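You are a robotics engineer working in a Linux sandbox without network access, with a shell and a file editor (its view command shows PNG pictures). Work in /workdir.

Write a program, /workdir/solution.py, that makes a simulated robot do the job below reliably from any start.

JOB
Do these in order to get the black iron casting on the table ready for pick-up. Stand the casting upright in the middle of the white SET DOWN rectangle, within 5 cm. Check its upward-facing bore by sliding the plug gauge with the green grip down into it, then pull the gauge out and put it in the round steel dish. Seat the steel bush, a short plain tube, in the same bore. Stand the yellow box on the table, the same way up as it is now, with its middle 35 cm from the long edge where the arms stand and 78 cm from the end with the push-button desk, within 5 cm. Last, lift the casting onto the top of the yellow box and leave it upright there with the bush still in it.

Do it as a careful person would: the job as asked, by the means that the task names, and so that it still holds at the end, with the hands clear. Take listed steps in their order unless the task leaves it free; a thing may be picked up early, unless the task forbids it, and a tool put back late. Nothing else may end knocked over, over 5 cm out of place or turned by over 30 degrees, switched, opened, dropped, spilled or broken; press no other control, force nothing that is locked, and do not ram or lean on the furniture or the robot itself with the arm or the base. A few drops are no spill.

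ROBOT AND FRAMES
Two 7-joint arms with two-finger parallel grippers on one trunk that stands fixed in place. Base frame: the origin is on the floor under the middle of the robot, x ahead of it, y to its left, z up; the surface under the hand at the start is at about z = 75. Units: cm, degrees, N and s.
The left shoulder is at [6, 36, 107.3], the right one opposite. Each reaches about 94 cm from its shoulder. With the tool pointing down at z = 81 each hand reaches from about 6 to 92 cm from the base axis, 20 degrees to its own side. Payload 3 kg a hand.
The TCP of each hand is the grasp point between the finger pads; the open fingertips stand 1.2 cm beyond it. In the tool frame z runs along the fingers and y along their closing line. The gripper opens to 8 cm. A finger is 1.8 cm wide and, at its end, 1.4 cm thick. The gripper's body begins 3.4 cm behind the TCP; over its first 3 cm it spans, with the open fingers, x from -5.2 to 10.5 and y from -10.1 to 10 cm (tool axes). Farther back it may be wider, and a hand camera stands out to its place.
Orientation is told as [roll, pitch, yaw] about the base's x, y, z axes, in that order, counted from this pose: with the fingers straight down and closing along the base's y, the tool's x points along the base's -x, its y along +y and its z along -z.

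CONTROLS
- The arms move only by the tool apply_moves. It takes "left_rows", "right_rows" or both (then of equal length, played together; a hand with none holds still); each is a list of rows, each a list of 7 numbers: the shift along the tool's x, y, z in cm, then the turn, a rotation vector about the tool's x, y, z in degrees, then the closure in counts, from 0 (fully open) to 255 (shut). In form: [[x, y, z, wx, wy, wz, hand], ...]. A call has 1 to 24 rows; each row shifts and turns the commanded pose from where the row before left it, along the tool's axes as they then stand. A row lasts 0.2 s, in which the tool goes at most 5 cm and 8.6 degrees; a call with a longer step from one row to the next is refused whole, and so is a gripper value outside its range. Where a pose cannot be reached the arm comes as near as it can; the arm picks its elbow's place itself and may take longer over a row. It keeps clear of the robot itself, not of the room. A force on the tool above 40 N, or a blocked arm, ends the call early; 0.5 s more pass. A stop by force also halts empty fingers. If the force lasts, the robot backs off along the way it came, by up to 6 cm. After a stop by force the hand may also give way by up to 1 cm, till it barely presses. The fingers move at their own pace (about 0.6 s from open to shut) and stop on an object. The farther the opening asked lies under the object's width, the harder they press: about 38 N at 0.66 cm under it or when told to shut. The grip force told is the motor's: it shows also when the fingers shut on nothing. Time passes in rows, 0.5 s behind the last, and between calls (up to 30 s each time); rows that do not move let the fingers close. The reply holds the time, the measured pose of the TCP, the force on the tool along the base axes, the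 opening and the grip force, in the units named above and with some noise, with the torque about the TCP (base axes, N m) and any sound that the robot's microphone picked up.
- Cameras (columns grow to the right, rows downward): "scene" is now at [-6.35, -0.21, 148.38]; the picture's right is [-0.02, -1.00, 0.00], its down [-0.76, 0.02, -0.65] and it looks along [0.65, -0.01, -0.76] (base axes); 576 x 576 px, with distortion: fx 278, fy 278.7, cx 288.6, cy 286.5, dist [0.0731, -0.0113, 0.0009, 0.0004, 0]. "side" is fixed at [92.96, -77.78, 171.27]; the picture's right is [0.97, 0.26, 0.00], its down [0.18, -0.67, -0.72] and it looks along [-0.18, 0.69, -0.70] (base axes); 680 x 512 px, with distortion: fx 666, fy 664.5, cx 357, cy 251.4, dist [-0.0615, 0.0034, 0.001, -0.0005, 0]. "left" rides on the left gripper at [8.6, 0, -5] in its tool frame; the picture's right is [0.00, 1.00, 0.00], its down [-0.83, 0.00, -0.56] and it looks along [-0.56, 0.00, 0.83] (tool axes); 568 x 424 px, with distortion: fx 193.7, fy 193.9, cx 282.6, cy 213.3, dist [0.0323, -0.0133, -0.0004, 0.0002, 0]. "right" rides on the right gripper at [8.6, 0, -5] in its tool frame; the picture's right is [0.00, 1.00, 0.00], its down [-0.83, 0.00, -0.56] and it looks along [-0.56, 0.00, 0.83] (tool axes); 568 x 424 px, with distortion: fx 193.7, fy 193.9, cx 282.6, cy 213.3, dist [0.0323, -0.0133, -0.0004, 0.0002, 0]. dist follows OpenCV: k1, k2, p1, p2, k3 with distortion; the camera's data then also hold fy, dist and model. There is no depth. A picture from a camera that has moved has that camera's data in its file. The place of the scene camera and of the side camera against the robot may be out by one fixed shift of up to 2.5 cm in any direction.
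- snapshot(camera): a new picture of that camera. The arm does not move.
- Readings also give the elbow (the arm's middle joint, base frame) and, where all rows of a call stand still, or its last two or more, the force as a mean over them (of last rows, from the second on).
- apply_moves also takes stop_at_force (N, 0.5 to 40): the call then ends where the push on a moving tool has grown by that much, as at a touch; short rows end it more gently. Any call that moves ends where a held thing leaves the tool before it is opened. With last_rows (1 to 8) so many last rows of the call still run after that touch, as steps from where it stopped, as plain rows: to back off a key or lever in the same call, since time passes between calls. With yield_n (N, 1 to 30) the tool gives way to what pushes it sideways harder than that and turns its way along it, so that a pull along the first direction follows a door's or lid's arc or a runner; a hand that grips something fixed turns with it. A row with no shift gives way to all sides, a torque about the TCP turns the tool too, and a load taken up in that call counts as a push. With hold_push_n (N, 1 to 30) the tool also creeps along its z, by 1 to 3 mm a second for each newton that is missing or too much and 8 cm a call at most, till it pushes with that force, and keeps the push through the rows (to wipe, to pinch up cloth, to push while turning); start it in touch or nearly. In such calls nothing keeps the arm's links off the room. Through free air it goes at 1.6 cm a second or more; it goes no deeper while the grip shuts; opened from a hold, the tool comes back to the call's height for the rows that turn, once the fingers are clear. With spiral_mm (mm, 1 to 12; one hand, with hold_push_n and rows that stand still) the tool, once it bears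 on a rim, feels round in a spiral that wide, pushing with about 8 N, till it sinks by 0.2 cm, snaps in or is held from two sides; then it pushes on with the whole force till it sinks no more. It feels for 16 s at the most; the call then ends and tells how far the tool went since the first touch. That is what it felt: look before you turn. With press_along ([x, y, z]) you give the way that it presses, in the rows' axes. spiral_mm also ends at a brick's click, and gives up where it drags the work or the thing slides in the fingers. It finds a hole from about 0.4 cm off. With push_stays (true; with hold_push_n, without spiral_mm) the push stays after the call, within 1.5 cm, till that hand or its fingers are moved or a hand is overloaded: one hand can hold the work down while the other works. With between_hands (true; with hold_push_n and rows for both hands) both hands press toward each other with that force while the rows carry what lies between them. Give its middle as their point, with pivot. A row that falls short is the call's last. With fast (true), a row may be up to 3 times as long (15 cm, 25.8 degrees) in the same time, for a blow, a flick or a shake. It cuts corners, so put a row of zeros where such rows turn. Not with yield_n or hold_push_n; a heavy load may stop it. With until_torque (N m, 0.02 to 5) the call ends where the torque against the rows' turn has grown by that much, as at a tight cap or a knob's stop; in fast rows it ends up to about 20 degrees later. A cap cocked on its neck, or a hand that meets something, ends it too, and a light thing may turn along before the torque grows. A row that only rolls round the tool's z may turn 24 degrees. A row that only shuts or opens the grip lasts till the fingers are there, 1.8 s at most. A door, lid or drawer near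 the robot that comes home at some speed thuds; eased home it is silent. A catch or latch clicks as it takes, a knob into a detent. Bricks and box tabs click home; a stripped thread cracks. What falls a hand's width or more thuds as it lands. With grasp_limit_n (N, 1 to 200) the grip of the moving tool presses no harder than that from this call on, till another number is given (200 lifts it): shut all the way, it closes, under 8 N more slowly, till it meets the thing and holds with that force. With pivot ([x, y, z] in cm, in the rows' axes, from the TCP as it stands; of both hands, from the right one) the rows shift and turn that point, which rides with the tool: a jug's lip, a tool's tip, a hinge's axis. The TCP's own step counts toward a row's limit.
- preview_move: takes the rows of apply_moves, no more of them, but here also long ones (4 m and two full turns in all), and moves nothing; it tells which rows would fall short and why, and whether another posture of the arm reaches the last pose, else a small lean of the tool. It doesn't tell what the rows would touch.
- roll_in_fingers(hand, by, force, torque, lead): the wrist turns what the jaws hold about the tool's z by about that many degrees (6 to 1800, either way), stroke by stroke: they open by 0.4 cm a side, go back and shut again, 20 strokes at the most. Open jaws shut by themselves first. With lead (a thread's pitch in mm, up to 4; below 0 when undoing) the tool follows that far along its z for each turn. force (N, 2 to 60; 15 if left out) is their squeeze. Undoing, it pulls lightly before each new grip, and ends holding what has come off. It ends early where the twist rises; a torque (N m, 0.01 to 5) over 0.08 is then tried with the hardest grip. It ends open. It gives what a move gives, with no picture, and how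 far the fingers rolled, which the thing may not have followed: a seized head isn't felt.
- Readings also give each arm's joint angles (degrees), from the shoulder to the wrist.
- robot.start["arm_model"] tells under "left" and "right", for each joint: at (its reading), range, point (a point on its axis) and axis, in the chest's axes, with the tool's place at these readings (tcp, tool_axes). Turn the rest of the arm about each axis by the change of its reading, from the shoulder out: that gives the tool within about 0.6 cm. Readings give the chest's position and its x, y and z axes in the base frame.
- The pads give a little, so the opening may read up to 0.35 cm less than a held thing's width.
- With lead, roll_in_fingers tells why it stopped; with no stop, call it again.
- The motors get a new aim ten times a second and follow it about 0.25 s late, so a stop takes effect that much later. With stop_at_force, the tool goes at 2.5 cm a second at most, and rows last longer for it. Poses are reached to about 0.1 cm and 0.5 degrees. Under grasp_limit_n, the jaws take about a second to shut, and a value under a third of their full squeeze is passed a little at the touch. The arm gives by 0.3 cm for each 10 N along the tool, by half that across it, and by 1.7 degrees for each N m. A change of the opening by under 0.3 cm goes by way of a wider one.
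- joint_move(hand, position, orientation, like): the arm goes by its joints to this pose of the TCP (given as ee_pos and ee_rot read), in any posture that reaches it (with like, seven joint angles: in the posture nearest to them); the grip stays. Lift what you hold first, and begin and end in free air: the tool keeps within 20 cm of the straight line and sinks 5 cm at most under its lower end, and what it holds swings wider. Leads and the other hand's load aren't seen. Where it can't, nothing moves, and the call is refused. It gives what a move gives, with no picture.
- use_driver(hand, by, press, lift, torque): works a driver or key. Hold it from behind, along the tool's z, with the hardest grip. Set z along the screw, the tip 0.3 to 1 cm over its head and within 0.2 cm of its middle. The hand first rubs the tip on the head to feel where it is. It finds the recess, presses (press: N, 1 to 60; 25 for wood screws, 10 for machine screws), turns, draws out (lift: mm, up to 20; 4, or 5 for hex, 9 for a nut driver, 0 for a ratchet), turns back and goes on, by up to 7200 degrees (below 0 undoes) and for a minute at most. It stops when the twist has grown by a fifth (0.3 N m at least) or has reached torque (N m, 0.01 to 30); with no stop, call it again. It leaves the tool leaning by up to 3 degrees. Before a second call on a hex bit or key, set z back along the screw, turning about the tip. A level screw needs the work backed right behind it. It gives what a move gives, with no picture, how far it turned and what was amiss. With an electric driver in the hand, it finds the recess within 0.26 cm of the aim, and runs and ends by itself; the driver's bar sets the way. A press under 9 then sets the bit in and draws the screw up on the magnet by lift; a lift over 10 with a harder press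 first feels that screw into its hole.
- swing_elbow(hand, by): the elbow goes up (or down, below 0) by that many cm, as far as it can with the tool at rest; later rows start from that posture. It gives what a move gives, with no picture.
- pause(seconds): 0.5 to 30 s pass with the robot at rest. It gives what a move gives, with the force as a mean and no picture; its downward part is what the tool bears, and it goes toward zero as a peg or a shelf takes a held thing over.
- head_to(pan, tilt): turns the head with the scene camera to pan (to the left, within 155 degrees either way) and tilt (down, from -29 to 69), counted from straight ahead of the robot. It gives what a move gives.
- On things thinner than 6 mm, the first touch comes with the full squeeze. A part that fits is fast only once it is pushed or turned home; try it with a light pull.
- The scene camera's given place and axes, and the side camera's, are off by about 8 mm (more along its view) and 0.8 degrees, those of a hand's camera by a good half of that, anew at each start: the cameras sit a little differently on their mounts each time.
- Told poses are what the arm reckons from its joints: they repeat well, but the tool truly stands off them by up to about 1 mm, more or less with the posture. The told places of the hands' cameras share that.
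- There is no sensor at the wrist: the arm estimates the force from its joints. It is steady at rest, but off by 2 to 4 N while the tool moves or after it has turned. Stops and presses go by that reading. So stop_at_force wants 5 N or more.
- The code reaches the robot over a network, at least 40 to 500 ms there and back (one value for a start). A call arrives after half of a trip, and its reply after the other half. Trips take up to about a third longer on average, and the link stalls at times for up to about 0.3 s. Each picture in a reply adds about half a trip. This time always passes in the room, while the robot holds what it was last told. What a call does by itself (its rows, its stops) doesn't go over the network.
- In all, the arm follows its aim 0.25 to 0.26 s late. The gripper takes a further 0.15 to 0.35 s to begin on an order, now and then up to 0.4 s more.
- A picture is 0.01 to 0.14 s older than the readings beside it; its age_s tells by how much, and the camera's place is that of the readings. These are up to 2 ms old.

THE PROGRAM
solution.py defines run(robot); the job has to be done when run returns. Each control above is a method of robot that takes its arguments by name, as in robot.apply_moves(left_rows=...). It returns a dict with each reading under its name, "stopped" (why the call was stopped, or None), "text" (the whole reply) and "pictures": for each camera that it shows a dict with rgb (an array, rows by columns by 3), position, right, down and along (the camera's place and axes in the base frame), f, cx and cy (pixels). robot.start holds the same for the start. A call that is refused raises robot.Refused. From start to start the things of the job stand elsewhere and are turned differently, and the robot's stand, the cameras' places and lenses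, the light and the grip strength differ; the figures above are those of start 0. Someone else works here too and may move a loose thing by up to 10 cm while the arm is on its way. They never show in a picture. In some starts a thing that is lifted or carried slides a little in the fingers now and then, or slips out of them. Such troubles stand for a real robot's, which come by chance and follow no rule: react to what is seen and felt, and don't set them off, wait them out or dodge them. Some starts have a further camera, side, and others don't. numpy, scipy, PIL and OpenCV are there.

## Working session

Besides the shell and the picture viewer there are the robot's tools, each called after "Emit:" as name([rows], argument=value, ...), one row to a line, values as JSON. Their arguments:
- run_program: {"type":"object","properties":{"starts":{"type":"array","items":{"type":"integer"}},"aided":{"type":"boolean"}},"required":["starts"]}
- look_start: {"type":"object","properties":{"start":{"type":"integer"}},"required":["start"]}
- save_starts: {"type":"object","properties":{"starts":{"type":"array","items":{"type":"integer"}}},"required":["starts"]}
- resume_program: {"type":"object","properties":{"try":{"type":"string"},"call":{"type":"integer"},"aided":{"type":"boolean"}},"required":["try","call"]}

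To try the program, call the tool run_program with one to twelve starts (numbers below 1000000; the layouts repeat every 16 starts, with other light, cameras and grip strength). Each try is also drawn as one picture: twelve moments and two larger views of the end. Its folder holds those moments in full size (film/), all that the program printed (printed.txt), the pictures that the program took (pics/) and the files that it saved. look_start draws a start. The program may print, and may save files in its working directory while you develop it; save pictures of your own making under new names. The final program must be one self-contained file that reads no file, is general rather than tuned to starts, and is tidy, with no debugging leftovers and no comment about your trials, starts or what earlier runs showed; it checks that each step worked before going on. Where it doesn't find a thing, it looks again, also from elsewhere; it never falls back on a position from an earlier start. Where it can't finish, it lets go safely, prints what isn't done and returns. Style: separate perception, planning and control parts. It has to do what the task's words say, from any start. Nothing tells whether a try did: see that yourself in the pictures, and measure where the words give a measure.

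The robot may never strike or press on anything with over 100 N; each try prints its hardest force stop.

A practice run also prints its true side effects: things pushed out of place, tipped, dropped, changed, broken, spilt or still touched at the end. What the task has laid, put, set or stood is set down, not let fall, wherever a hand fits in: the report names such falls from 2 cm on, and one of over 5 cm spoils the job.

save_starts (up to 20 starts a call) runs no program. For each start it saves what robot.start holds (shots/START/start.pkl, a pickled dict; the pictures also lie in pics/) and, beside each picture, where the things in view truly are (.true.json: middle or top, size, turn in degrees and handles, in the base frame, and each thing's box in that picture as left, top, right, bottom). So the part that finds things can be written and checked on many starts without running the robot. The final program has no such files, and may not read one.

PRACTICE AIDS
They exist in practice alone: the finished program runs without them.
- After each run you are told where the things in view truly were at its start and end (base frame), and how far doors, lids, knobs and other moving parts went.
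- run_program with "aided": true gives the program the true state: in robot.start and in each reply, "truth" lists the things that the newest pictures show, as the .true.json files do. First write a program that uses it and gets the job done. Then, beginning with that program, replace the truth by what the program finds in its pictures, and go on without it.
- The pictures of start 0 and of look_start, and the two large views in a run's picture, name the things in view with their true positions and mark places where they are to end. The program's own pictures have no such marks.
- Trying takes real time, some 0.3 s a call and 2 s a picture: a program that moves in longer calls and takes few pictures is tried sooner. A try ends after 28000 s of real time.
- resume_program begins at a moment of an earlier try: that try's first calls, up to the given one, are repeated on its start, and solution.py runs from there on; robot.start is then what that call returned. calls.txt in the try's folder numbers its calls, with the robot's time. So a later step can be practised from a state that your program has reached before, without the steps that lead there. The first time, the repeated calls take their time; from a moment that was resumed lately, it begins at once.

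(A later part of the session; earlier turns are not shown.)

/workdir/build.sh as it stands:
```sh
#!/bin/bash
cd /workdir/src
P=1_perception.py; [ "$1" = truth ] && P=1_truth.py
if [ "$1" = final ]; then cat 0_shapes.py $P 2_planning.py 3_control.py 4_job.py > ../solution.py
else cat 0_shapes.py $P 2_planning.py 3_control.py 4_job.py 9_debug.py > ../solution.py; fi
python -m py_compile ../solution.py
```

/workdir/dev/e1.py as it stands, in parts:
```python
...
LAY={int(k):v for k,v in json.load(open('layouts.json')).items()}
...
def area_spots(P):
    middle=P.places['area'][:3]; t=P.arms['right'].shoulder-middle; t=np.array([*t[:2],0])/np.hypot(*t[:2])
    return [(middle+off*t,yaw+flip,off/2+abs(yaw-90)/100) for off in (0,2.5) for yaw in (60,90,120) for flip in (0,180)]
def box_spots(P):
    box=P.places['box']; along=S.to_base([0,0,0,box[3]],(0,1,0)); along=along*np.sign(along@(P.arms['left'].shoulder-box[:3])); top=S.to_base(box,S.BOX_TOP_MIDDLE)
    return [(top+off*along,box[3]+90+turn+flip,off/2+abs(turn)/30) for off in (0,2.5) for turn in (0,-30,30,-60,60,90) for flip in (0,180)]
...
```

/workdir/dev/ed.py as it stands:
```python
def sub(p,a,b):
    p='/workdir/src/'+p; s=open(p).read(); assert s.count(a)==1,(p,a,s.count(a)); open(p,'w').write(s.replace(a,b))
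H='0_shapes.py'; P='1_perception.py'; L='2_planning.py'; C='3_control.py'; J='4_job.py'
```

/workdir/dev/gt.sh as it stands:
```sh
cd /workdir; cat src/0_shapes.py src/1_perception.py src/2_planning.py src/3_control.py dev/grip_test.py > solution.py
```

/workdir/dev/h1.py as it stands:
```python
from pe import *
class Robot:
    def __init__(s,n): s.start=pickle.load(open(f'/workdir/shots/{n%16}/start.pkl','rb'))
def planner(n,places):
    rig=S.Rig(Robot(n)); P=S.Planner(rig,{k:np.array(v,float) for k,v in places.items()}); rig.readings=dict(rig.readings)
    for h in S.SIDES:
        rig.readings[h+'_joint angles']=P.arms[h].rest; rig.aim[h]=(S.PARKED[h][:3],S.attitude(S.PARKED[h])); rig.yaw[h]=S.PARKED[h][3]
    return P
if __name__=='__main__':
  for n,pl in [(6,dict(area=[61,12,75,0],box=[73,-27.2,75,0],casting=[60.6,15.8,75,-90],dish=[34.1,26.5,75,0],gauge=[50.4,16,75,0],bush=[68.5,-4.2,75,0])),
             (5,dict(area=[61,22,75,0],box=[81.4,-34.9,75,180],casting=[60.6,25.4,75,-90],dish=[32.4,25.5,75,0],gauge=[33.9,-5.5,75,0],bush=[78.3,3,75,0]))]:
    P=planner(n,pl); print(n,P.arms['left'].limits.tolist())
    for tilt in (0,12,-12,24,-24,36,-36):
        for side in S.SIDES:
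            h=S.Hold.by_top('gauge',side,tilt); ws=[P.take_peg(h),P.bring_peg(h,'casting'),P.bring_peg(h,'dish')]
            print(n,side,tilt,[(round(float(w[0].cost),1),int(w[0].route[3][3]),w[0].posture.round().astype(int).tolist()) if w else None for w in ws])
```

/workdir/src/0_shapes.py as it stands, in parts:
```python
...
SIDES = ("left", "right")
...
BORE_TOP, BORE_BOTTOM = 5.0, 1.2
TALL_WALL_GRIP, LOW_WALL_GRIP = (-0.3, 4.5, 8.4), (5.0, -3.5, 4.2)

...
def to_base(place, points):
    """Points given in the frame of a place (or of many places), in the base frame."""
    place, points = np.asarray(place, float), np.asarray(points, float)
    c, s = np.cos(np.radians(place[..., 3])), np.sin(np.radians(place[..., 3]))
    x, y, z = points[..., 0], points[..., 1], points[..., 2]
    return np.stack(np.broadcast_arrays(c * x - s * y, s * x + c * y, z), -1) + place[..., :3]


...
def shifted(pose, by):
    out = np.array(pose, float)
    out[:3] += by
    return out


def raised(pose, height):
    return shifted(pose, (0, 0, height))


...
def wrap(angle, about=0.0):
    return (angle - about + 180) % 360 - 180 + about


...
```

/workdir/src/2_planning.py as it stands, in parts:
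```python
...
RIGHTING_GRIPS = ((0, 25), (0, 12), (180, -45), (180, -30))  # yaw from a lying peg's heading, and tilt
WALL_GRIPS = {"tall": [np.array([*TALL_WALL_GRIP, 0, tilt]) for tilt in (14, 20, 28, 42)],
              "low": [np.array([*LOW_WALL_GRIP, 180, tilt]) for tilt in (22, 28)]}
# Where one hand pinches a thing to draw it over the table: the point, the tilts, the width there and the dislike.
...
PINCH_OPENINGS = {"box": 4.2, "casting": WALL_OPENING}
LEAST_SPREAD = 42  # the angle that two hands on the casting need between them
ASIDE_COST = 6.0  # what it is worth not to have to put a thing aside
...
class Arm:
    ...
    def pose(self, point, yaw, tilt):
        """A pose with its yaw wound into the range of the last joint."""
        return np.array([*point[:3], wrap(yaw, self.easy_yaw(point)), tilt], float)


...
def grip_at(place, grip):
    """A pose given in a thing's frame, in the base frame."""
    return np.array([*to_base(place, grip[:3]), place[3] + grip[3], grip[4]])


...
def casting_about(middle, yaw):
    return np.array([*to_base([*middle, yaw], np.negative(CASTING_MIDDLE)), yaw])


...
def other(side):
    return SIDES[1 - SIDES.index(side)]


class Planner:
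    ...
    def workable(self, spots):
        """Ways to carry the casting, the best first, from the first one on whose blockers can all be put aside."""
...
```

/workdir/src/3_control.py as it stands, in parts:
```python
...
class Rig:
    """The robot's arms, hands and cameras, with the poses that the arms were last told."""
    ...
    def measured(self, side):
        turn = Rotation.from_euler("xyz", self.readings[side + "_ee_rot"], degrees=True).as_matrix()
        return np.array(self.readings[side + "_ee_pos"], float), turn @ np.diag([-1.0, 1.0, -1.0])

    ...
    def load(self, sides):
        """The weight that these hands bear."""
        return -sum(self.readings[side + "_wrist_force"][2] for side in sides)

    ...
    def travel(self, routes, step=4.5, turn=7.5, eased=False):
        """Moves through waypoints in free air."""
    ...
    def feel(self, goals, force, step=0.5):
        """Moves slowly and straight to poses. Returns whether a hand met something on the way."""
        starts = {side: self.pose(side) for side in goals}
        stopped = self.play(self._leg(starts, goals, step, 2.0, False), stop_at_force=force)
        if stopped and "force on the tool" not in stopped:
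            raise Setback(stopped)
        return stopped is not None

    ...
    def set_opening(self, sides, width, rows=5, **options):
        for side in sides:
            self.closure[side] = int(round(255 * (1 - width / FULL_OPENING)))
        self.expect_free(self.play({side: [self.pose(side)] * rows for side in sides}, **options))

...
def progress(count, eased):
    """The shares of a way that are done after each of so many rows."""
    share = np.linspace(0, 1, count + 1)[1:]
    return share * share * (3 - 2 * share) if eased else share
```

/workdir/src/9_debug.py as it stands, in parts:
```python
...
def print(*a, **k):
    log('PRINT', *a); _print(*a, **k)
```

```bash
cd /workdir/dev; cat > e3.py <<'EOF'
from e1 import *
def both(n):
    P=planner(n,LAY[n]); out=[]
    c=P.workable(area_spots(P))
    if not c: return 'none'
    c=c[0]; f=lambda c:(round(float(c.cost),1),[int(g[4]) for g in c.grips.values()],[round(float(g[0]),1) for g in c.grips.values()],c.blockers,int(c.height-75))
    out.append(f(c)); pl=P.places
    pl['casting']=c.goal; pl['box'][:2]=pl['area'][:2]+(-1,-37); pl['gauge']=S.raised(pl['dish'],1.4); pl['bush']=S.raised(pl['casting'],1.2)
    c=P.workable(box_spots(P)); out.append(f(c[0]) if c else 'none'); return out
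if __name__=='__main__':
    tall,low,spread=eval(sys.argv[1])
    S.WALL_GRIPS['tall']=[np.array([x,4.5,z,0,t]) for x,z,t in tall]; S.WALL_GRIPS['low']=[np.array([x,-3.5,z,180,t]) for x,z,t in low]; S.LEAST_SPREAD=spread
    for n in range(16): print(n,both(n),flush=True)
EOF
(python e3.py "[(-0.3,8.4,t) for t in (14,20,28,42)],[(5,4.2,22),(5,4.2,28)],42" > /tmp/a.txt &  python e3.py "[(1.5,8.4,t) for t in (20,28,35,42)],[(4.8,4.2,22),(4.8,4.2,28)],48" > /tmp/b.txt; wait); paste -d'\n' /tmp/a.txt /tmp/b.txt
```

```text
0 [(4.8, [14, 28], [-0.3, 5.0], [], 13), (7.0, [28, 22], [-0.3, 5.0], [], 24)]
0 [(6.1, [20, 28], [1.5, 4.8], [], 13), (7.7, [42, 22], [1.5, 4.8], [], 24)]
1 [(10.6, [42, 28], [-0.3, 5.0], ['box'], 3), (6.2, [28, 28], [-0.3, 5.0], [], 24)]
1 [(11.3, [20, 28], [1.5, 4.8], [], 3), (6.8, [42, 22], [1.5, 4.8], [], 24)]
2 [(4.7, [22, 20], [5.0, -0.3], [], 13), (6.4, [28, 14], [5.0, -0.3], [], 24)]
2 [(5.3, [22, 28], [4.8, 1.5], [], 13), (7.2, [28, 28], [4.8, 1.5], [], 24)]
3 [(10.7, [22, 20], [5.0, -0.3], ['box'], 13), (5.0, [28, 14], [5.0, -0.3], [], 24)]
3 [(11.3, [28, 28], [4.8, 1.5], ['box'], 13), (5.5, [28, 28], [4.8, 1.5], [], 24)]
4 [(7.0, [20, 28], [-0.3, 5.0], [], 3), (5.3, [42, 22], [-0.3, 5.0], [], 24)]
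4 [(9.0, [20, 28], [1.5, 4.8], [], 3), (5.7, [42, 22], [1.5, 4.8], [], 24)]
5 [(9.4, [20, 22], [-0.3, 5.0], ['gauge'], 3), (4.8, [28, 28], [-0.3, 5.0], [], 24)]
5 [(10.2, [28, 22], [1.5, 4.8], ['gauge'], 3), (5.5, [28, 28], [1.5, 4.8], [], 24)]
6 [(5.0, [42, 28], [-0.3, 5.0], [], 13), (5.2, [42, 22], [-0.3, 5.0], [], 24)]
6 [(6.2, [42, 28], [1.5, 4.8], [], 13), (5.8, [42, 22], [1.5, 4.8], [], 24)]
7 [(4.7, [22, 20], [5.0, -0.3], [], 3), (4.7, [28, 20], [5.0, -0.3], [], 24)]
7 [(5.5, [22, 28], [4.8, 1.5], [], 3), (5.4, [28, 28], [4.8, 1.5], [], 24)]
8 [(4.7, [20, 28], [-0.3, 5.0], [], 13), (7.0, [28, 28], [-0.3, 5.0], [], 24)]
8 [(5.6, [28, 28], [1.5, 4.8], [], 13), (7.7, [28, 28], [1.5, 4.8], [], 24)]
9 [(6.8, [28, 22], [-0.3, 5.0], [], 13), (5.0, [28, 28], [-0.3, 5.0], [], 24)]
9 [(7.4, [35, 22], [1.5, 4.8], [], 13), (5.7, [42, 22], [1.5, 4.8], [], 24)]
10 [(11.7, [28, 20], [5.0, -0.3], ['box'], 13), (6.8, [28, 28], [5.0, -0.3], [], 24)]
10 [(13.2, [28, 20], [4.8, 1.5], ['box'], 13), (7.5, [28, 28], [4.8, 1.5], [], 24)]
11 [(4.1, [28, 22], [-0.3, 5.0], [], 3), (5.2, [28, 22], [-0.3, 5.0], [], 24)]
11 [(4.8, [35, 22], [1.5, 4.8], [], 3), (5.7, [42, 22], [1.5, 4.8], [], 24)]
12 [(6.3, [22, 28], [5.0, -0.3], [], 13), (10.6, [28, 42], [5.0, -0.3], [], 24)]
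12 [(7.1, [28, 35], [4.8, 1.5], [], 13), (8.2, [22, 42], [4.8, 1.5], [], 24)]
13 [(7.3, [42, 28], [-0.3, 5.0], [], 13), (6.7, [14, 28], [-0.3, 5.0], [], 24)]
13 [(9.6, [42, 28], [1.5, 4.8], [], 13), (7.3, [20, 28], [1.5, 4.8], [], 24)]
14 [(4.8, [22, 28], [5.0, -0.3], [], 3), (6.7, [28, 20], [5.0, -0.3], [], 24)]
14 [(5.6, [22, 28], [4.8, 1.5], [], 3), (7.4, [28, 20], [4.8, 1.5], [], 24)]
15 [(5.4, [28, 20], [5.0, -0.3], [], 3), (5.1, [28, 28], [5.0, -0.3], [], 24)]
15 [(7.2, [28, 35], [4.8, 1.5], [], 3), (5.8, [28, 28], [4.8, 1.5], [], 24)]
```

```bash
cd /workdir/dev; python - <<'EOF'
from ed import *
sub(H,"TALL_WALL_GRIP, LOW_WALL_GRIP = (-0.3, 4.5, 8.4), (5.0, -3.5, 4.2)","TALL_WALL_GRIP, LOW_WALL_GRIP = (1.5, 4.5, 8.4), (4.8, -3.5, 4.2)  # the centre of mass lies midway between them")
sub(L,"for tilt in (14, 20, 28, 42)],\n              \"low\"","for tilt in (20, 28, 35, 42)],\n              \"low\"")
sub(L,"LEAST_SPREAD = 42","LEAST_SPREAD = 48")
EOF
cd ..; ./build.sh; cat dev/tl.sh
```

```text
#!/bin/bash
# tail of a run's log: tl.sh RUN N
tail -n ${2:-8} /workdir/runs/$1/log.txt | sed "s/'//g; s/np.float64//g; s/array//g" | cut -c1-${3:-330}
```

Emit:
run_program(starts=[105,5], aided=true)

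```text
start 105: the program ran to its end; ended at 567 s after 329 calls; force stops 1, the hardest at 40 N; side effects: bush tray was pushed out of place; picture: runs/044_start105/film.png
truly, at the start (base frame, cm): iron casting middle [36.9, -3.8, 79.9], turned 178.0 degrees; fixture table set-down area top [56.0, 22.0, 75.0], turned 180.0 degrees; plug gauge middle [45.7, 19.5, 80.2], turned -179.0 degrees; bore top [40.4, -3.5, 76.2], turned 178.0 degrees; steel parts dish middle [38.4, 41.8, 77.1], turned -133.0 degrees; steel bush middle [54.3, -3.5, 77.6], turned -121.0 degrees; yellow box middle [68.0, -19.1, 85.8], turned 0.0 degrees; fixture table top [78.0, 8.0, 75.0], turned 180.0 degrees
truly, at the end (base frame, cm): iron casting middle [55.4, -14.4, 101.5], turned -92.0 degrees; fixture table set-down area top [56.0, 22.0, 75.0], turned 180.0 degrees; plug gauge middle [38.6, 42.0, 81.6], turned -94.0 degrees; bore top [55.1, -10.9, 97.8], turned -92.0 degrees; steel parts dish middle [38.4, 41.8, 77.1], turned -133.0 degrees; steel bush middle [55.0, -10.9, 100.4], turned -27.0 degrees; yellow box middle [54.8, -14.9, 85.8], turned -1.0 degrees; fixture table top [78.0, 8.0, 75.0], turned 180.0 degrees; outer green start button middle [52.5, 53.7, 81.8], slid to -0.0 (shut 0.0, open 0.4); blue reset button middle [58.5, 53.7, 81.8], slid to -0.0 (shut 0.0, open 0.4); red emergency stop middle [65.5, 53.7, 83.6], slid to 0.0 (shut 0.0, open 0.8)
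truly, parts that move: outer green start button slides from 0 (shut) to 4 (open) mm: -0 at the start, -0 to -0 on the way, -0 at the end; blue reset button slides from 0 (shut) to 4 (open) mm: -0 at the start, -0 to -0 on the way, -0 at the end; red emergency stop slides from 0 (shut) to 8 (open) mm: 0 at the start, 0 to 0 on the way, 0 at the end; power switch turns from 0 (shut) to 90 (open) degrees: 90 at the start, 90 to 90 on the way, 90 at the end; inner green start button slides from 0 (shut) to 4 (open) mm: -0 at the start, -0 to -0 on the way, -0 at the end; pressure knob turns from 0 (shut) to 240 (open) degrees: 150 at the start, 150 to 150 on the way, 150 at the end
  STOP t106 casting_to_area
Setback: stopped in row 7 (right hand): the held thing left the tool; the commanded pose is now the measured one
  STOP t405 casting_to_box
Setback: stopped in row 13 (left hand): the force on the tool passed its limit at 40 N (the readings are from after the stop); th
  STOP t502 casting_to_box
Setback: stopped in row 1 (right hand): the held thing left the tool; the commanded pose is now the measured one
The job is done.

start 5: the program ran to its end; ended at 557 s after 269 calls; force stops 0; side effects: none; picture: runs/044_start5/film.png
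truly, at the start (base frame, cm): iron casting middle [46.3, 7.2, 79.9], turned -100.0 degrees; fixture table set-down area top [61.0, 22.0, 75.0], turned 180.0 degrees; plug gauge middle [34.0, 2.5, 80.2], turned -103.0 degrees; bore top [46.5, 10.7, 76.2], turned -100.0 degrees; steel parts dish middle [32.4, 25.5, 77.1], turned -91.0 degrees; steel bush middle [78.3, 3.0, 77.6], turned 69.0 degrees; yellow box middle [81.4, -34.9, 85.8], turned 180.0 degrees; fixture table top [83.0, 8.0, 75.0], turned 180.0 degrees
truly, at the end (base frame, cm): iron casting middle [59.5, -14.6, 101.5], turned -89.0 degrees; fixture table set-down area top [61.0, 22.0, 75.0], turned 180.0 degrees; plug gauge middle [32.4, 25.5, 81.6], turned -42.0 degrees; bore top [59.1, -11.1, 97.8], turned -89.0 degrees; steel parts dish middle [32.4, 25.5, 77.1], turned -91.0 degrees; steel bush middle [59.1, -11.0, 100.4], turned 129.0 degrees; yellow box middle [60.2, -14.5, 85.8], turned -180.0 degrees; fixture table top [83.0, 8.0, 75.0], turned 180.0 degrees; outer green start button middle [57.5, 53.7, 81.8], slid to -0.0 (shut 0.0, open 0.4); blue reset button middle [63.5, 53.7, 81.8], slid to -0.0 (shut 0.0, open 0.4)
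truly, parts that move: outer green start button slides from 0 (shut) to 4 (open) mm: -0 at the start, -0 to -0 on the way, -0 at the end; blue reset button slides from 0 (shut) to 4 (open) mm: -0 at the start, -0 to -0 on the way, -0 at the end; marking punch slides from 0 (shut) to 52 (open) mm: 0 at the start, 0 to 0 on the way, 0 at the end; red emergency stop slides from 0 (shut) to 8 (open) mm: 0 at the start, 0 to 0 on the way, 0 at the end; power switch turns from 0 (shut) to 90 (open) degrees: 90 at the start, 90 to 90 on the way, 90 at the end; pressure knob turns from 0 (shut) to 240 (open) degrees: 150 at the start, 150 to 150 on the way, 150 at the end; inner green start button slides from 0 (shut) to 4 (open) mm: -0 at the start, -0 to -0 on the way, -0 at the end
  aside gauge [34.02  2.49 75.    0.  ] [array([34.02, -5.51, 75.  ,  0.  ])]
The job is done.
```

```bash
cd /workdir; grep -n -E "move_casting|lower_casting|PRINT|rescue|close_gently|STEP" runs/044_start105/log.txt | sed "s/'//g; s/np.float64//g; s/array//g; s/, q, \[[^]]*\]//g" | cut -c1-290 | head -60
```

```text
1:STEP survey
38:STEP casting_to_area
58:   t94 move_casting (l, [38.49, -8.07, 86.27], [178.0, 35.0], F, [0, -6, -20], w, 1.6, 20) (r, [35.48, 0.16, 82.12], [358.0, 22.0], F, [-1, 4, -21], w, 1.91, 20) 
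59:   t96 move_casting (l, [38.54, -8.1, 96.74], [178.0, 35.0], F, [-1, -6, -18], w, 1.6, 20) (r, [35.5, 0.16, 92.75], [358.0, 22.0], F, [-2, 3, -21], w, 1.91, 20) 
60:   t104 move_casting (l, [58.63, 25.83, 96.8], [300.0, 35.0], F, [-1, -4, -23], w, 1.6, 20) (r, [53.22, 18.87, 92.74], [480.0, 22.0], F, [1, -1, -15], w, 1.87, 20) 
61:   t106 move_casting (l, [59.04, 25.95, 87.35], [300.0, 35.0], F, [1, 1, -7], w, 0.0, 15) (r, [53.59, 18.82, 83.6], [480.0, 22.0], F, [3, -2, 0], w, 0.0, 16) stopped in row 7 (right hand): the held thing left the tool; the commanded pose is now the measured one
62:PRINT   STOP t106 casting_to_area
63:PRINT Setback: stopped in row 7 (right hand): the held thing left the tool; the commanded pose is now the measured one
66:STEP survey
103:STEP check_bore
132:STEP gauge_to_dish
148:STEP seat_bush
177:STEP move_box
209:STEP casting_to_box
229:   t397 move_casting (l, [59.37, 26.73, 86.37], [296.0, 42.0], F, [1, 1, -21], w, 1.6, 20) (r, [53.44, 20.3, 82.08], [475.0, 22.0], F, [-2, 0, -14], w, 1.91, 20) 
230:   t401 move_casting (l, [59.42, 26.81, 108.0], [296.0, 42.0], F, [1, -1, -16], w, 1.6, 20) (r, [53.5, 20.3, 103.77], [475.0, 22.0], F, [0, 1, -17], w, 1.91, 20) 
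231:   t405 move_casting (l, [59.55, 8.01, 108.11], [283.0, 42.0], F, [0, -1, 0], w, 0.0, 16) (r, [52.62, 3.07, 104.47], [462.0, 22.0], F, [1, -3, 0], w, 0.11, 0) stopped in row 13 (left hand): the force on the tool passed its limit at 40 N (the readings are from after the stop); the comma
232:PRINT   STOP t405 casting_to_box
233:PRINT Setback: stopped in row 13 (left hand): the force on the tool passed its limit at 40 N (the readings are from after the stop); th
236:STEP survey
268:STEP casting_to_box
288:   t493 move_casting (l, [68.95, 16.67, 86.39], [283.0, 42.0], F, [2, 2, -20], w, 1.6, 20) (r, [61.77, 11.61, 82.24], [463.0, 22.0], F, [-4, 2, -19], w, 1.91, 20) 
289:   t497 move_casting (l, [68.97, 16.71, 108.07], [283.0, 42.0], F, [2, 2, -18], w, 1.6, 20) (r, [61.8, 11.54, 103.85], [463.0, 22.0], F, [-2, -3, -18], w, 1.91, 20) 
290:   t501 move_casting (l, [59.72, -13.0, 107.97], [269.0, 42.0], F, [1, 2, -21], w, 1.6, 20) (r, [51.53, -16.09, 103.96], [448.0, 22.0], F, [0, 4, -13], w, 1.91, 20) 
291:   t502 move_casting (l, [60.05, -12.75, 108.54], [269.0, 43.0], F, [0, 0, 0], w, 0.0, 16) (r, [51.7, -16.08, 104.51], [448.0, 22.0], F, [-1, 1, 0], w, 0.0, 16) stopped in row 1 (right hand): the held thing left the tool; the commanded pose is now the measured one
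292:PRINT   STOP t502 casting_to_box
293:PRINT Setback: stopped in row 1 (right hand): the held thing left the tool; the commanded pose is now the measured one
296:STEP survey
336:PRINT The job is done.
```

View /workdir/runs/044_start105/film.png

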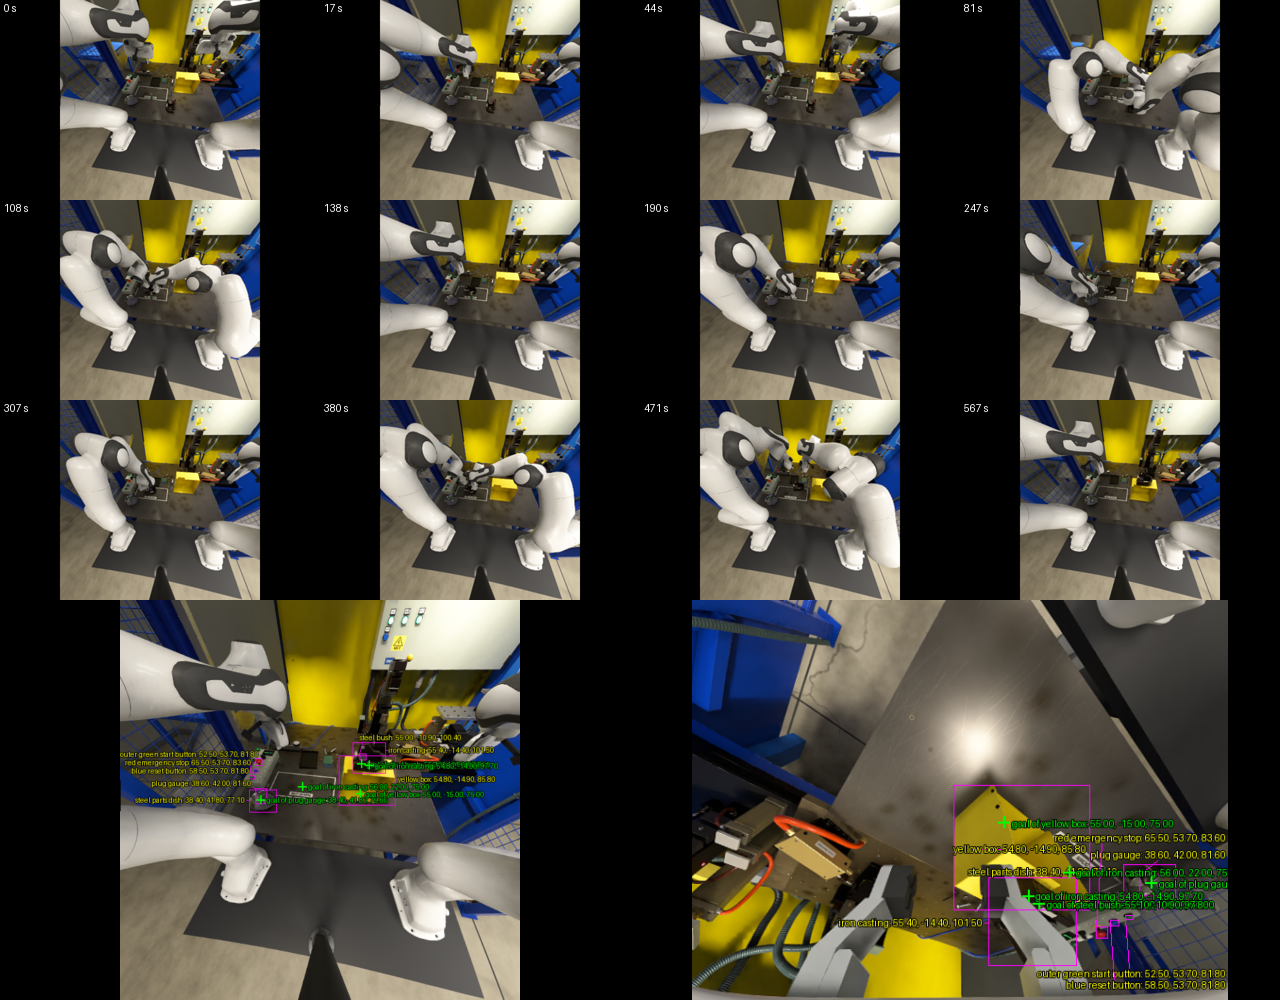

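```bash
cd /workdir; awk '$2>380 && $2<398' runs/044_start105/calls.txt; sed -n 222,229p runs/044_start105/log.txt | sed "s/'//g; s/np.float64//g; s/array//g" | cut -c1-260
cat > dev/grip_test.py <<'EOF'

def run(robot):
    rig=Rig(robot); rig.closure=dict.fromkeys(SIDES,134)
    def truth():
        T={}
        for cam in ('right','left'):
            T.update({t['name']:t for t in robot.snapshot(camera=cam).get('truth',[])})
            if 'iron casting' in T: break
        return T['iron casting']
    def place():
        c=truth(); return casting_about([*c['centre'][:2],75],c['yaw'])
    yaw0={h:rig.pose(h)[3] for h in SIDES}; tilt0={h:rig.pose(h)[4] for h in SIDES}; home=place()
    T=max(SIDES,key=lambda h:rig.pose(h)[2]); ORDER=(other(T),T); MID=np.array([3.5,0.35,4.9])
    def frame(s):
        R=Rotation.from_euler('ZX',[s[3],s[4]],degrees=True).as_matrix(); return s[:3],R
    def play(states,grips):
        rows={}
        for h in SIDES:
            point,axes=rig.aim[h]; rows[h+'_rows']=[]
            for s in states:
                o,R=frame(s); p2,a2=o+R@grips[h][0],R@grips[h][1]
                rows[h+'_rows'].append([*map(float,axes.T@(p2-point)),*map(float,Rotation.from_matrix(axes.T@a2).as_rotvec(degrees=True)),255]); point,axes=p2,a2
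            rig.aim[h]=point,axes
        rig.readings=r=robot.apply_moves(**rows)
        if r['stopped']: rig.aim={h:rig.measured(h) for h in SIDES}
        return r['stopped']
    for limit,moves in CONFIGS:
        p=place(); poses={}
        for h,g in ((T,(*TALL_WALL_GRIP,0,tilt0[T])),(other(T),(*LOW_WALL_GRIP,180,tilt0[other(T)]))):
            q=grip_at(p,np.array(g,float)); q[3]=wrap(q[3],yaw0[h]); poses[h]=q
        try:
            rig.travel({h:[np.array([*poses[h][:2],rig.pose(h)[2],*poses[h][3:]])] for h in SIDES},step=1.5)
            if rig.feel(poses,9): print('met')
            for lim in (7,limit):
                rig.set_opening(SIDES,0,rows=8,grasp_limit_n=lim)
                rig.travel({h:[shifted(rig.pose(h),rig.aim[h][1][:,1]*(rig.aim[h][1][:,1]@(rig.measured(h)[0]-rig.aim[h][0])))] for h in SIDES})
            here=np.array([*to_base(p,MID),p[3],0]); base=np.array([*to_base(home,MID),home[3],0]); o,R=frame(here)
            grips={h:(R.T@(rig.aim[h][0]-o),R.T@rig.aim[h][1]) for h in SIDES}
            out=[[round(rig.readings[h+'_finger_force']) for h in ORDER]]
            for d,rows in moves:
                goal=base+d
                s=play([here+(goal-here)*k for k in progress(rows,True)],grips); here=goal
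                c=truth(); o,R=frame(goal); slip=R.T@(np.mean([rig.measured(h)[0]-R@grips[h][0] for h in SIDES],0)-c['centre'])
                out+=['| %.1f/%d'%(slip[2],c['tilt'])]
                if s: break
            print(*out,[round(rig.load([h])) for h in ORDER],(s or '')[11:45])
            if s:
                rig.set_opening(SIDES,3.4,grasp_limit_n=200)
            else: rig.feel({h:raised(rig.pose(h),-2) for h in SIDES},12)
        except Setback as e: print(str(e)[:70])
        for _ in range(3):
            try:
                rig.set_opening(SIDES,3.4,grasp_limit_n=200)
                rig.travel({h:[np.array([*raised(rig.pose(h),5)[:4],tilt0[h]])] for h in SIDES},step=1.5); break
            except Setback as e: print('  opening:',str(e)[:70])
def wig(b,L=4): return [((0,0,L,0,b),12),((0,0,L,0,b),24),((0,-6,L,0,b),6),((0,0,L,0,b),6),((0,0,L+6,0,b),6),((0,0,L,0,b),6),((0,-6,L,-15,b),6),((0,0,L,0,b),6),((0,0,L,0,b),24),((0,0,2,0,0),12)]
CONFIGS=[(200,wig(35)),(200,wig(25)),(200,wig(0))]
EOF
bash dev/gt.sh
```

```text
215 380.1 s snapshot
216 381.1 s apply_moves
217 383.5 s apply_moves
218 383.6 s snapshot
219 383.9 s snapshot
220 384.9 s apply_moves
221 387.8 s apply_moves
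222 392.0 s apply_moves
223 392.9 s apply_moves
224 395.1 s apply_moves
225 397.2 s apply_moves
likeliest [casting, casting] -> (0.54, ([ 54.56,  26.05,  75.  , 296.17])) (0.1s)
likeliest [casting, casting] -> (0.55, ([ 54.74,  26.18,  75.  , 295.28])) (0.1s)
   t385 travel (l, [59.25, 26.77, 88.44], [296.0, 42.0], F, [0, -1, 1], w, 3.8, 0, q, [17, 15, -13, 134, 83, 38, -130]) (r, [53.61, 20.38, 84.21], [475.0, 22.0], F, [1, 0, 1], w, 3.8, 0, q, [26, 50, 25, 87, 4, 40, -76]) 
   t388 feel (l, [59.25, 26.69, 83.43], [296.0, 42.0], F, [-1, 0, 2], w, 3.8, 0, q, [16, 22, -11, 132, 90, 38, -138]) (r, [53.66, 20.33, 79.23], [475.0, 22.0], F, [0, 0, 0], w, 3.8, 0, q, [27, 55, 24, 85, 3, 36, -77]) 
   t392 set_opening (l, [59.36, 26.75, 83.43], [296.0, 42.0], F, [4, 3, 1], w, 1.6, 6, q, [16, 22, -11, 131, 90, 38, -138]) (r, [53.46, 20.27, 79.17], [475.0, 22.0], F, [-4, -3, 2], w, 1.91, 6, q, [27, 55, 24, 85, 2, 36, -77]) 
   t393 travel (l, [59.36, 26.75, 83.43], [296.0, 42.0], F, [0, 1, 1], w, 1.6, 6, q, [16, 22, -11, 131, 90, 39, -138]) (r, [53.46, 20.27, 79.17], [475.0, 22.0], F, [2, 0, 0], w, 1.91, 5, q, [27, 55, 24, 85, 2, 36, -77]) 
   t395 set_opening (l, [59.36, 26.75, 83.43], [296.0, 42.0], F, [0, 2, 3], w, 1.6, 19, q, [16, 22, -11, 131, 89, 39, -138]) (r, [53.46, 20.27, 79.17], [475.0, 22.0], F, [4, 1, 0], w, 1.91, 20, q, [27, 55, 24, 85, 2, 36, -77]) 
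   t397 move_casting (l, [59.37, 26.73, 86.37], [296.0, 42.0], F, [1, 1, -21], w, 1.6, 20, q, [16, 18, -12, 133, 85, 39, -133]) (r, [53.44, 20.3, 82.08], [475.0, 22.0], F, [-2, 0, -14], w, 1.91, 20, q, [26, 52, 25, 87, 3, 38, -76]) 
```

Emit:
resume_program(try="044_start105", call=220, aided=true)

```text
start 105: the program crashed; ended at 466 s after 55 calls; force stops 0; side effects: none; picture: runs/045_start105/film.png
truly, at the start (base frame, cm): iron casting middle [36.9, -3.8, 79.9], turned 178.0 degrees; fixture table set-down area top [56.0, 22.0, 75.0], turned 180.0 degrees; plug gauge middle [45.7, 19.5, 80.2], turned -179.0 degrees; bore top [40.4, -3.5, 76.2], turned 178.0 degrees; steel parts dish middle [38.4, 41.8, 77.1], turned -133.0 degrees; steel bush middle [54.3, -3.5, 77.6], turned -121.0 degrees; yellow box middle [68.0, -19.1, 85.8], turned 0.0 degrees; fixture table top [78.0, 8.0, 75.0], turned 180.0 degrees
truly, at the end (base frame, cm): iron casting middle [58.4, 25.0, 79.9], turned -59.0 degrees; fixture table set-down area top [56.0, 22.0, 75.0], turned 180.0 degrees; plug gauge middle [38.6, 42.0, 81.6], turned -94.0 degrees; bore top [56.2, 27.7, 76.2], turned -59.0 degrees; steel parts dish middle [38.4, 41.8, 77.1], turned -133.0 degrees; steel bush middle [56.3, 27.8, 78.8], turned -2.0 degrees; yellow box middle [56.0, -17.4, 85.8], turned 3.0 degrees; fixture table top [78.0, 8.0, 75.0], turned 180.0 degrees; bush tray middle [77.5, 20.4, 76.1], turned 180.0 degrees; blue reset button middle [58.5, 53.7, 81.8], slid to -0.0 (shut 0.0, open 0.4); outer green start button middle [52.5, 53.7, 81.8], slid to -0.0 (shut 0.0, open 0.4); red emergency stop middle [65.5, 53.7, 83.6], slid to 0.0 (shut 0.0, open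 0.8); sponge middle [81.5, 8.4, 76.6]; washer middle [70.0, -4.6, 75.1], turned 180.0 degrees; spanner middle [78.5, 1.0, 75.4], turned -177.0 degrees; power switch middle [72.5, 53.7, 82.4], turned to 90.0 degrees (shut 0.0, open 90.0)
truly, parts that move: outer green start button slides from 0 (shut) to 4 (open) mm: -0 at the start, -0 to -0 on the way, -0 at the end; blue reset button slides from 0 (shut) to 4 (open) mm: -0 at the start, -0 to -0 on the way, -0 at the end; red emergency stop slides from 0 (shut) to 8 (open) mm: 0 at the start, 0 to 0 on the way, 0 at the end; power switch turns from 0 (shut) to 90 (open) degrees: 90 at the start, 90 to 90 on the way, 90 at the end; inner green start button slides from 0 (shut) to 4 (open) mm: -0 at the start, -0 to -0 on the way, -0 at the end; pressure knob turns from 0 (shut) to 240 (open) degrees: 150 at the start, 150 to 150 on the way, 150 at the end
[18, 20] | 0.4/34 | 0.3/34 | 0.4/33 | 0.3/34 | 0.4/33 | 0.4/33 | 0.5/33 | 0.6/34 | 0.5/34 | 1.2/2 [15, 17] 
[19, 20] | 0.3/24 | 0.3/24 | 0.6/24 | 0.7/24 | 0.8/24 | 0.8/24 | 0.9/24 | 4.6/0 | 4.9/0 [-1, 2] row 1 (left hand): the held thing 
Traceback (most recent call last):
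  File "solution.py", line 1422, in run
    rig.set_opening(SIDES,3.4,grasp_limit_n=200)
    ~~~~~~~~~~~~~~~^^^^^^^^^^^^^^^^^^^^^^^^^^^^^
  File "solution.py", line 1328, in set_opening
    self.expect_free(self.play({side: [self.pose(side)] * rows for side in sides}, **options))
                     ~~~~~~~~~^^^^^^^^^^^^^^^^^^^^^^^^^^^^^^^^^^^^^^^^^^^^^^^^^^^^^^^^^^^^^^^
  File "solution.py", line 1268, in play
    self.readings = self.robot.apply_moves(**rows, **options)
                    ~~~~~~~~~~~~~~~~~~~~~~^^^^^^^^^^^^^^^^^^^
Refused: row 1 steps farther than a row can; nothing moved
```

```bash
cd /workdir; python - <<'EOF'
import re,glob,numpy as np,collections
D=collections.defaultdict(list); E=collections.defaultdict(list)
for f in glob.glob('runs/*/log.txt'):
    n=int(f.split('start')[1].split('/')[0])
    for l in open(f):
        w=re.findall(r"'w', ([\d.]+), (\d+)",l)
        if 'move_casting' in l: D[n]+=[int(b) for a,b in w if 1.4<float(a)<2.1]
        if 'set_opening' in l or ' feel ' in l: E[n]+=[int(b) for a,b in w if float(a)<0.03]
print(sorted((round(float(np.mean(v)),1),round(float(np.mean(E[n])),1) if E[n] else None) for n,v in D.items() if v))
EOF
grep -n "attitude(\|np.array(\[\*\|\[3:\]\|\[4\]" src/*.py | grep -v truth | cut -c1-170
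```

```text
[(19.8, 14.2), (21.8, 17.3), (22.7, 18.0), (22.8, 16.7), (23.0, 18.7), (23.1, 18.0), (23.6, 16.7), (23.8, 17.9), (25.4, 20.5), (25.7, 20.3), (25.8, 20.0), (25.8, 20.0), (26.7, 19.7), (26.8, 23.0), (27.0, 19.7), (27.1, 18.3), (28.2, 21.8), (28.4, 22.5), (29.3, 17.9), (30.0, 21.3), (32.0, 25.3), (32.1, 25.3), (32.4, 26.0), (33.0, 25.8), (34.9, 27.0), (37.1, 29.7), (37.7, 28.8), (38.8, 30.0), (39.0, 30.3), (40.9, 31.7), (41.4, 32.0), (41.9, 31.0), (42.0, 31.3), (42.4, 32.2)]
src/0_shapes.py:126:def attitude(poses):
src/0_shapes.py:149:    return shifted(pose, -distance * attitude(pose)[:, 2])
src/1_perception.py:151:        self.axes = (self.told_axes * Rotation.from_rotvec(error[3:], degrees=True)).as_matrix()
src/1_perception.py:248:    spread = np.array([*doubts] + [0.5] * 12 * calibrating)
src/1_perception.py:329:        about = np.array([*to_base(area, TABLE_CORNER), area[3]])
src/1_perception.py:361:        groups = [grid(np.array([*middle[:2], TABLE, *upright]), reach, step)]
src/1_perception.py:363:            groups.append(grid(np.array([*raised(places["box"], BOX_TOP)[:3], 0]), 14, step))
src/1_perception.py:366:            groups.append(grid(np.array([*raised(places["dish"], DISH_FLOOR)[:3], *upright]), 4.5, step))
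src/2_planning.py:11:WALL_GRIPS = {"tall": [np.array([*TALL_WALL_GRIP, 0, tilt]) for tilt in (20, 28, 35, 42)],
src/2_planning.py:12:              "low": [np.array([*LOW_WALL_GRIP, 180, tilt]) for tilt in (22, 28)]}
src/2_planning.py:49:    return poses[..., None, :3] + points @ np.swapaxes(attitude(poses), -1, -2)
src/2_planning.py:93:            wanted = attitude(poses)
src/2_planning.py:148:        return np.array([*point[:3], wrap(yaw, self.easy_yaw(point)), tilt], float)
src/2_planning.py:228:        return to_base(ends, (peg.width / 2 + margin, 0, 0)) @ attitude(np.array([0, 0, 0, 0, self.tilt]))
src/2_planning.py:274:    return np.array([*to_base(place, grip[:3]), place[3] + grip[3], grip[4]])
src/2_planning.py:284:    return np.array([*to_base([*middle, yaw], np.negative(CASTING_MIDDLE)), yaw])
src/2_planning.py:410:        ends = [np.array([*(here[:2] + share * (PARKED[side][:2] - here[:2])), max(here[2], CRUISE), here[3], tilt])
src/2_planning.py:411:                for share in (0, 0.2, 0.5, 0.8) for tilt in (here[4], 0)] + [PARKED[side]]
src/2_planning.py:424:            sight = attitude(np.array([0, 0, 0, yaw, slant]))[:, 2]
src/2_planning.py:427:            ends.append((slant / 40 + 3 * sameness, [shifted(pose, -attitude(pose) @ CAMERA_IN_TOOL)]))
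src/2_planning.py:512:        grips = [(np.array([*point, flip, -tilt if flip else tilt]), width, dislike)
src/3_control.py:27:        return np.array([*point, yaw, np.degrees(np.arctan2(-axes[2, 0], -axes[2, 2]))])
src/3_control.py:55:            turned = attitude(pose)
src/3_control.py:70:                self.aim[side], self.yaw[side] = (poses[-1, :3], attitude(poses[-1])), poses[-1, 3]
src/3_control.py:73:                    self.yaw[side] = poses[np.linalg.norm(attitude(poses) - axes, axis=(1, 2)).argmin(), 3]
src/3_control.py:84:                        np.linalg.norm(goals[side][3:] - starts[side][3:]) / turn) for side in goals)
src/3_control.py:119:        error = pose[:3] + down - (point + axes @ attitude(pose).T @ down)
src/3_control.py:141:        down = [float(value) for value in -attitude(pose)[2]]
src/3_control.py:151:                orientation=[0.0, float(-pose[4]), float(wrap(pose[3]))], like=[float(angle) for angle in posture])
src/3_control.py:154:        self.aim[side], self.yaw[side] = (pose[:3], attitude(pose)), pose[3]
src/4_job.py:214:            rig.travel({side: [np.array([*pose[:2], rig.pose(side)[2], *pose[3:]])] for side, pose in poses.items()})
src/4_job.py:235:        grips = {side: np.array([*to_local(start, rig.pose(side)[:3]), rig.pose(side)[3] - start[3], grip[4]])
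src/4_job.py:290:        toward = np.array([*toward[:2], 0]) / np.hypot(*toward[:2])
src/4_job.py:311:        grip = np.array([*to_local(planned, route[-1][:3]), route[-1][3] - planned[3], route[-1][4]])
src/4_job.py:387:                entry = np.array([*self.places[home][:2], *way.route[3][2:]])
src/4_job.py:498:        self.planner.note(name, np.array([*goal[:2], TABLE, self.places[name][3] + along[-1][3] - pose[3]]))
src/4_job.py:537:            self.places[hold.name] = np.array([*rig.pose(hold.side)[:2], TABLE, 0])
src/9_debug.py:27:    log('   t%.0f' % r['clock'], traceback.extract_stack()[-2].name, *[(h[0], np.round(r[h + '_ee_pos'], 2).tolist(), np.round(self.pose(h)[3:]).tolist(
```

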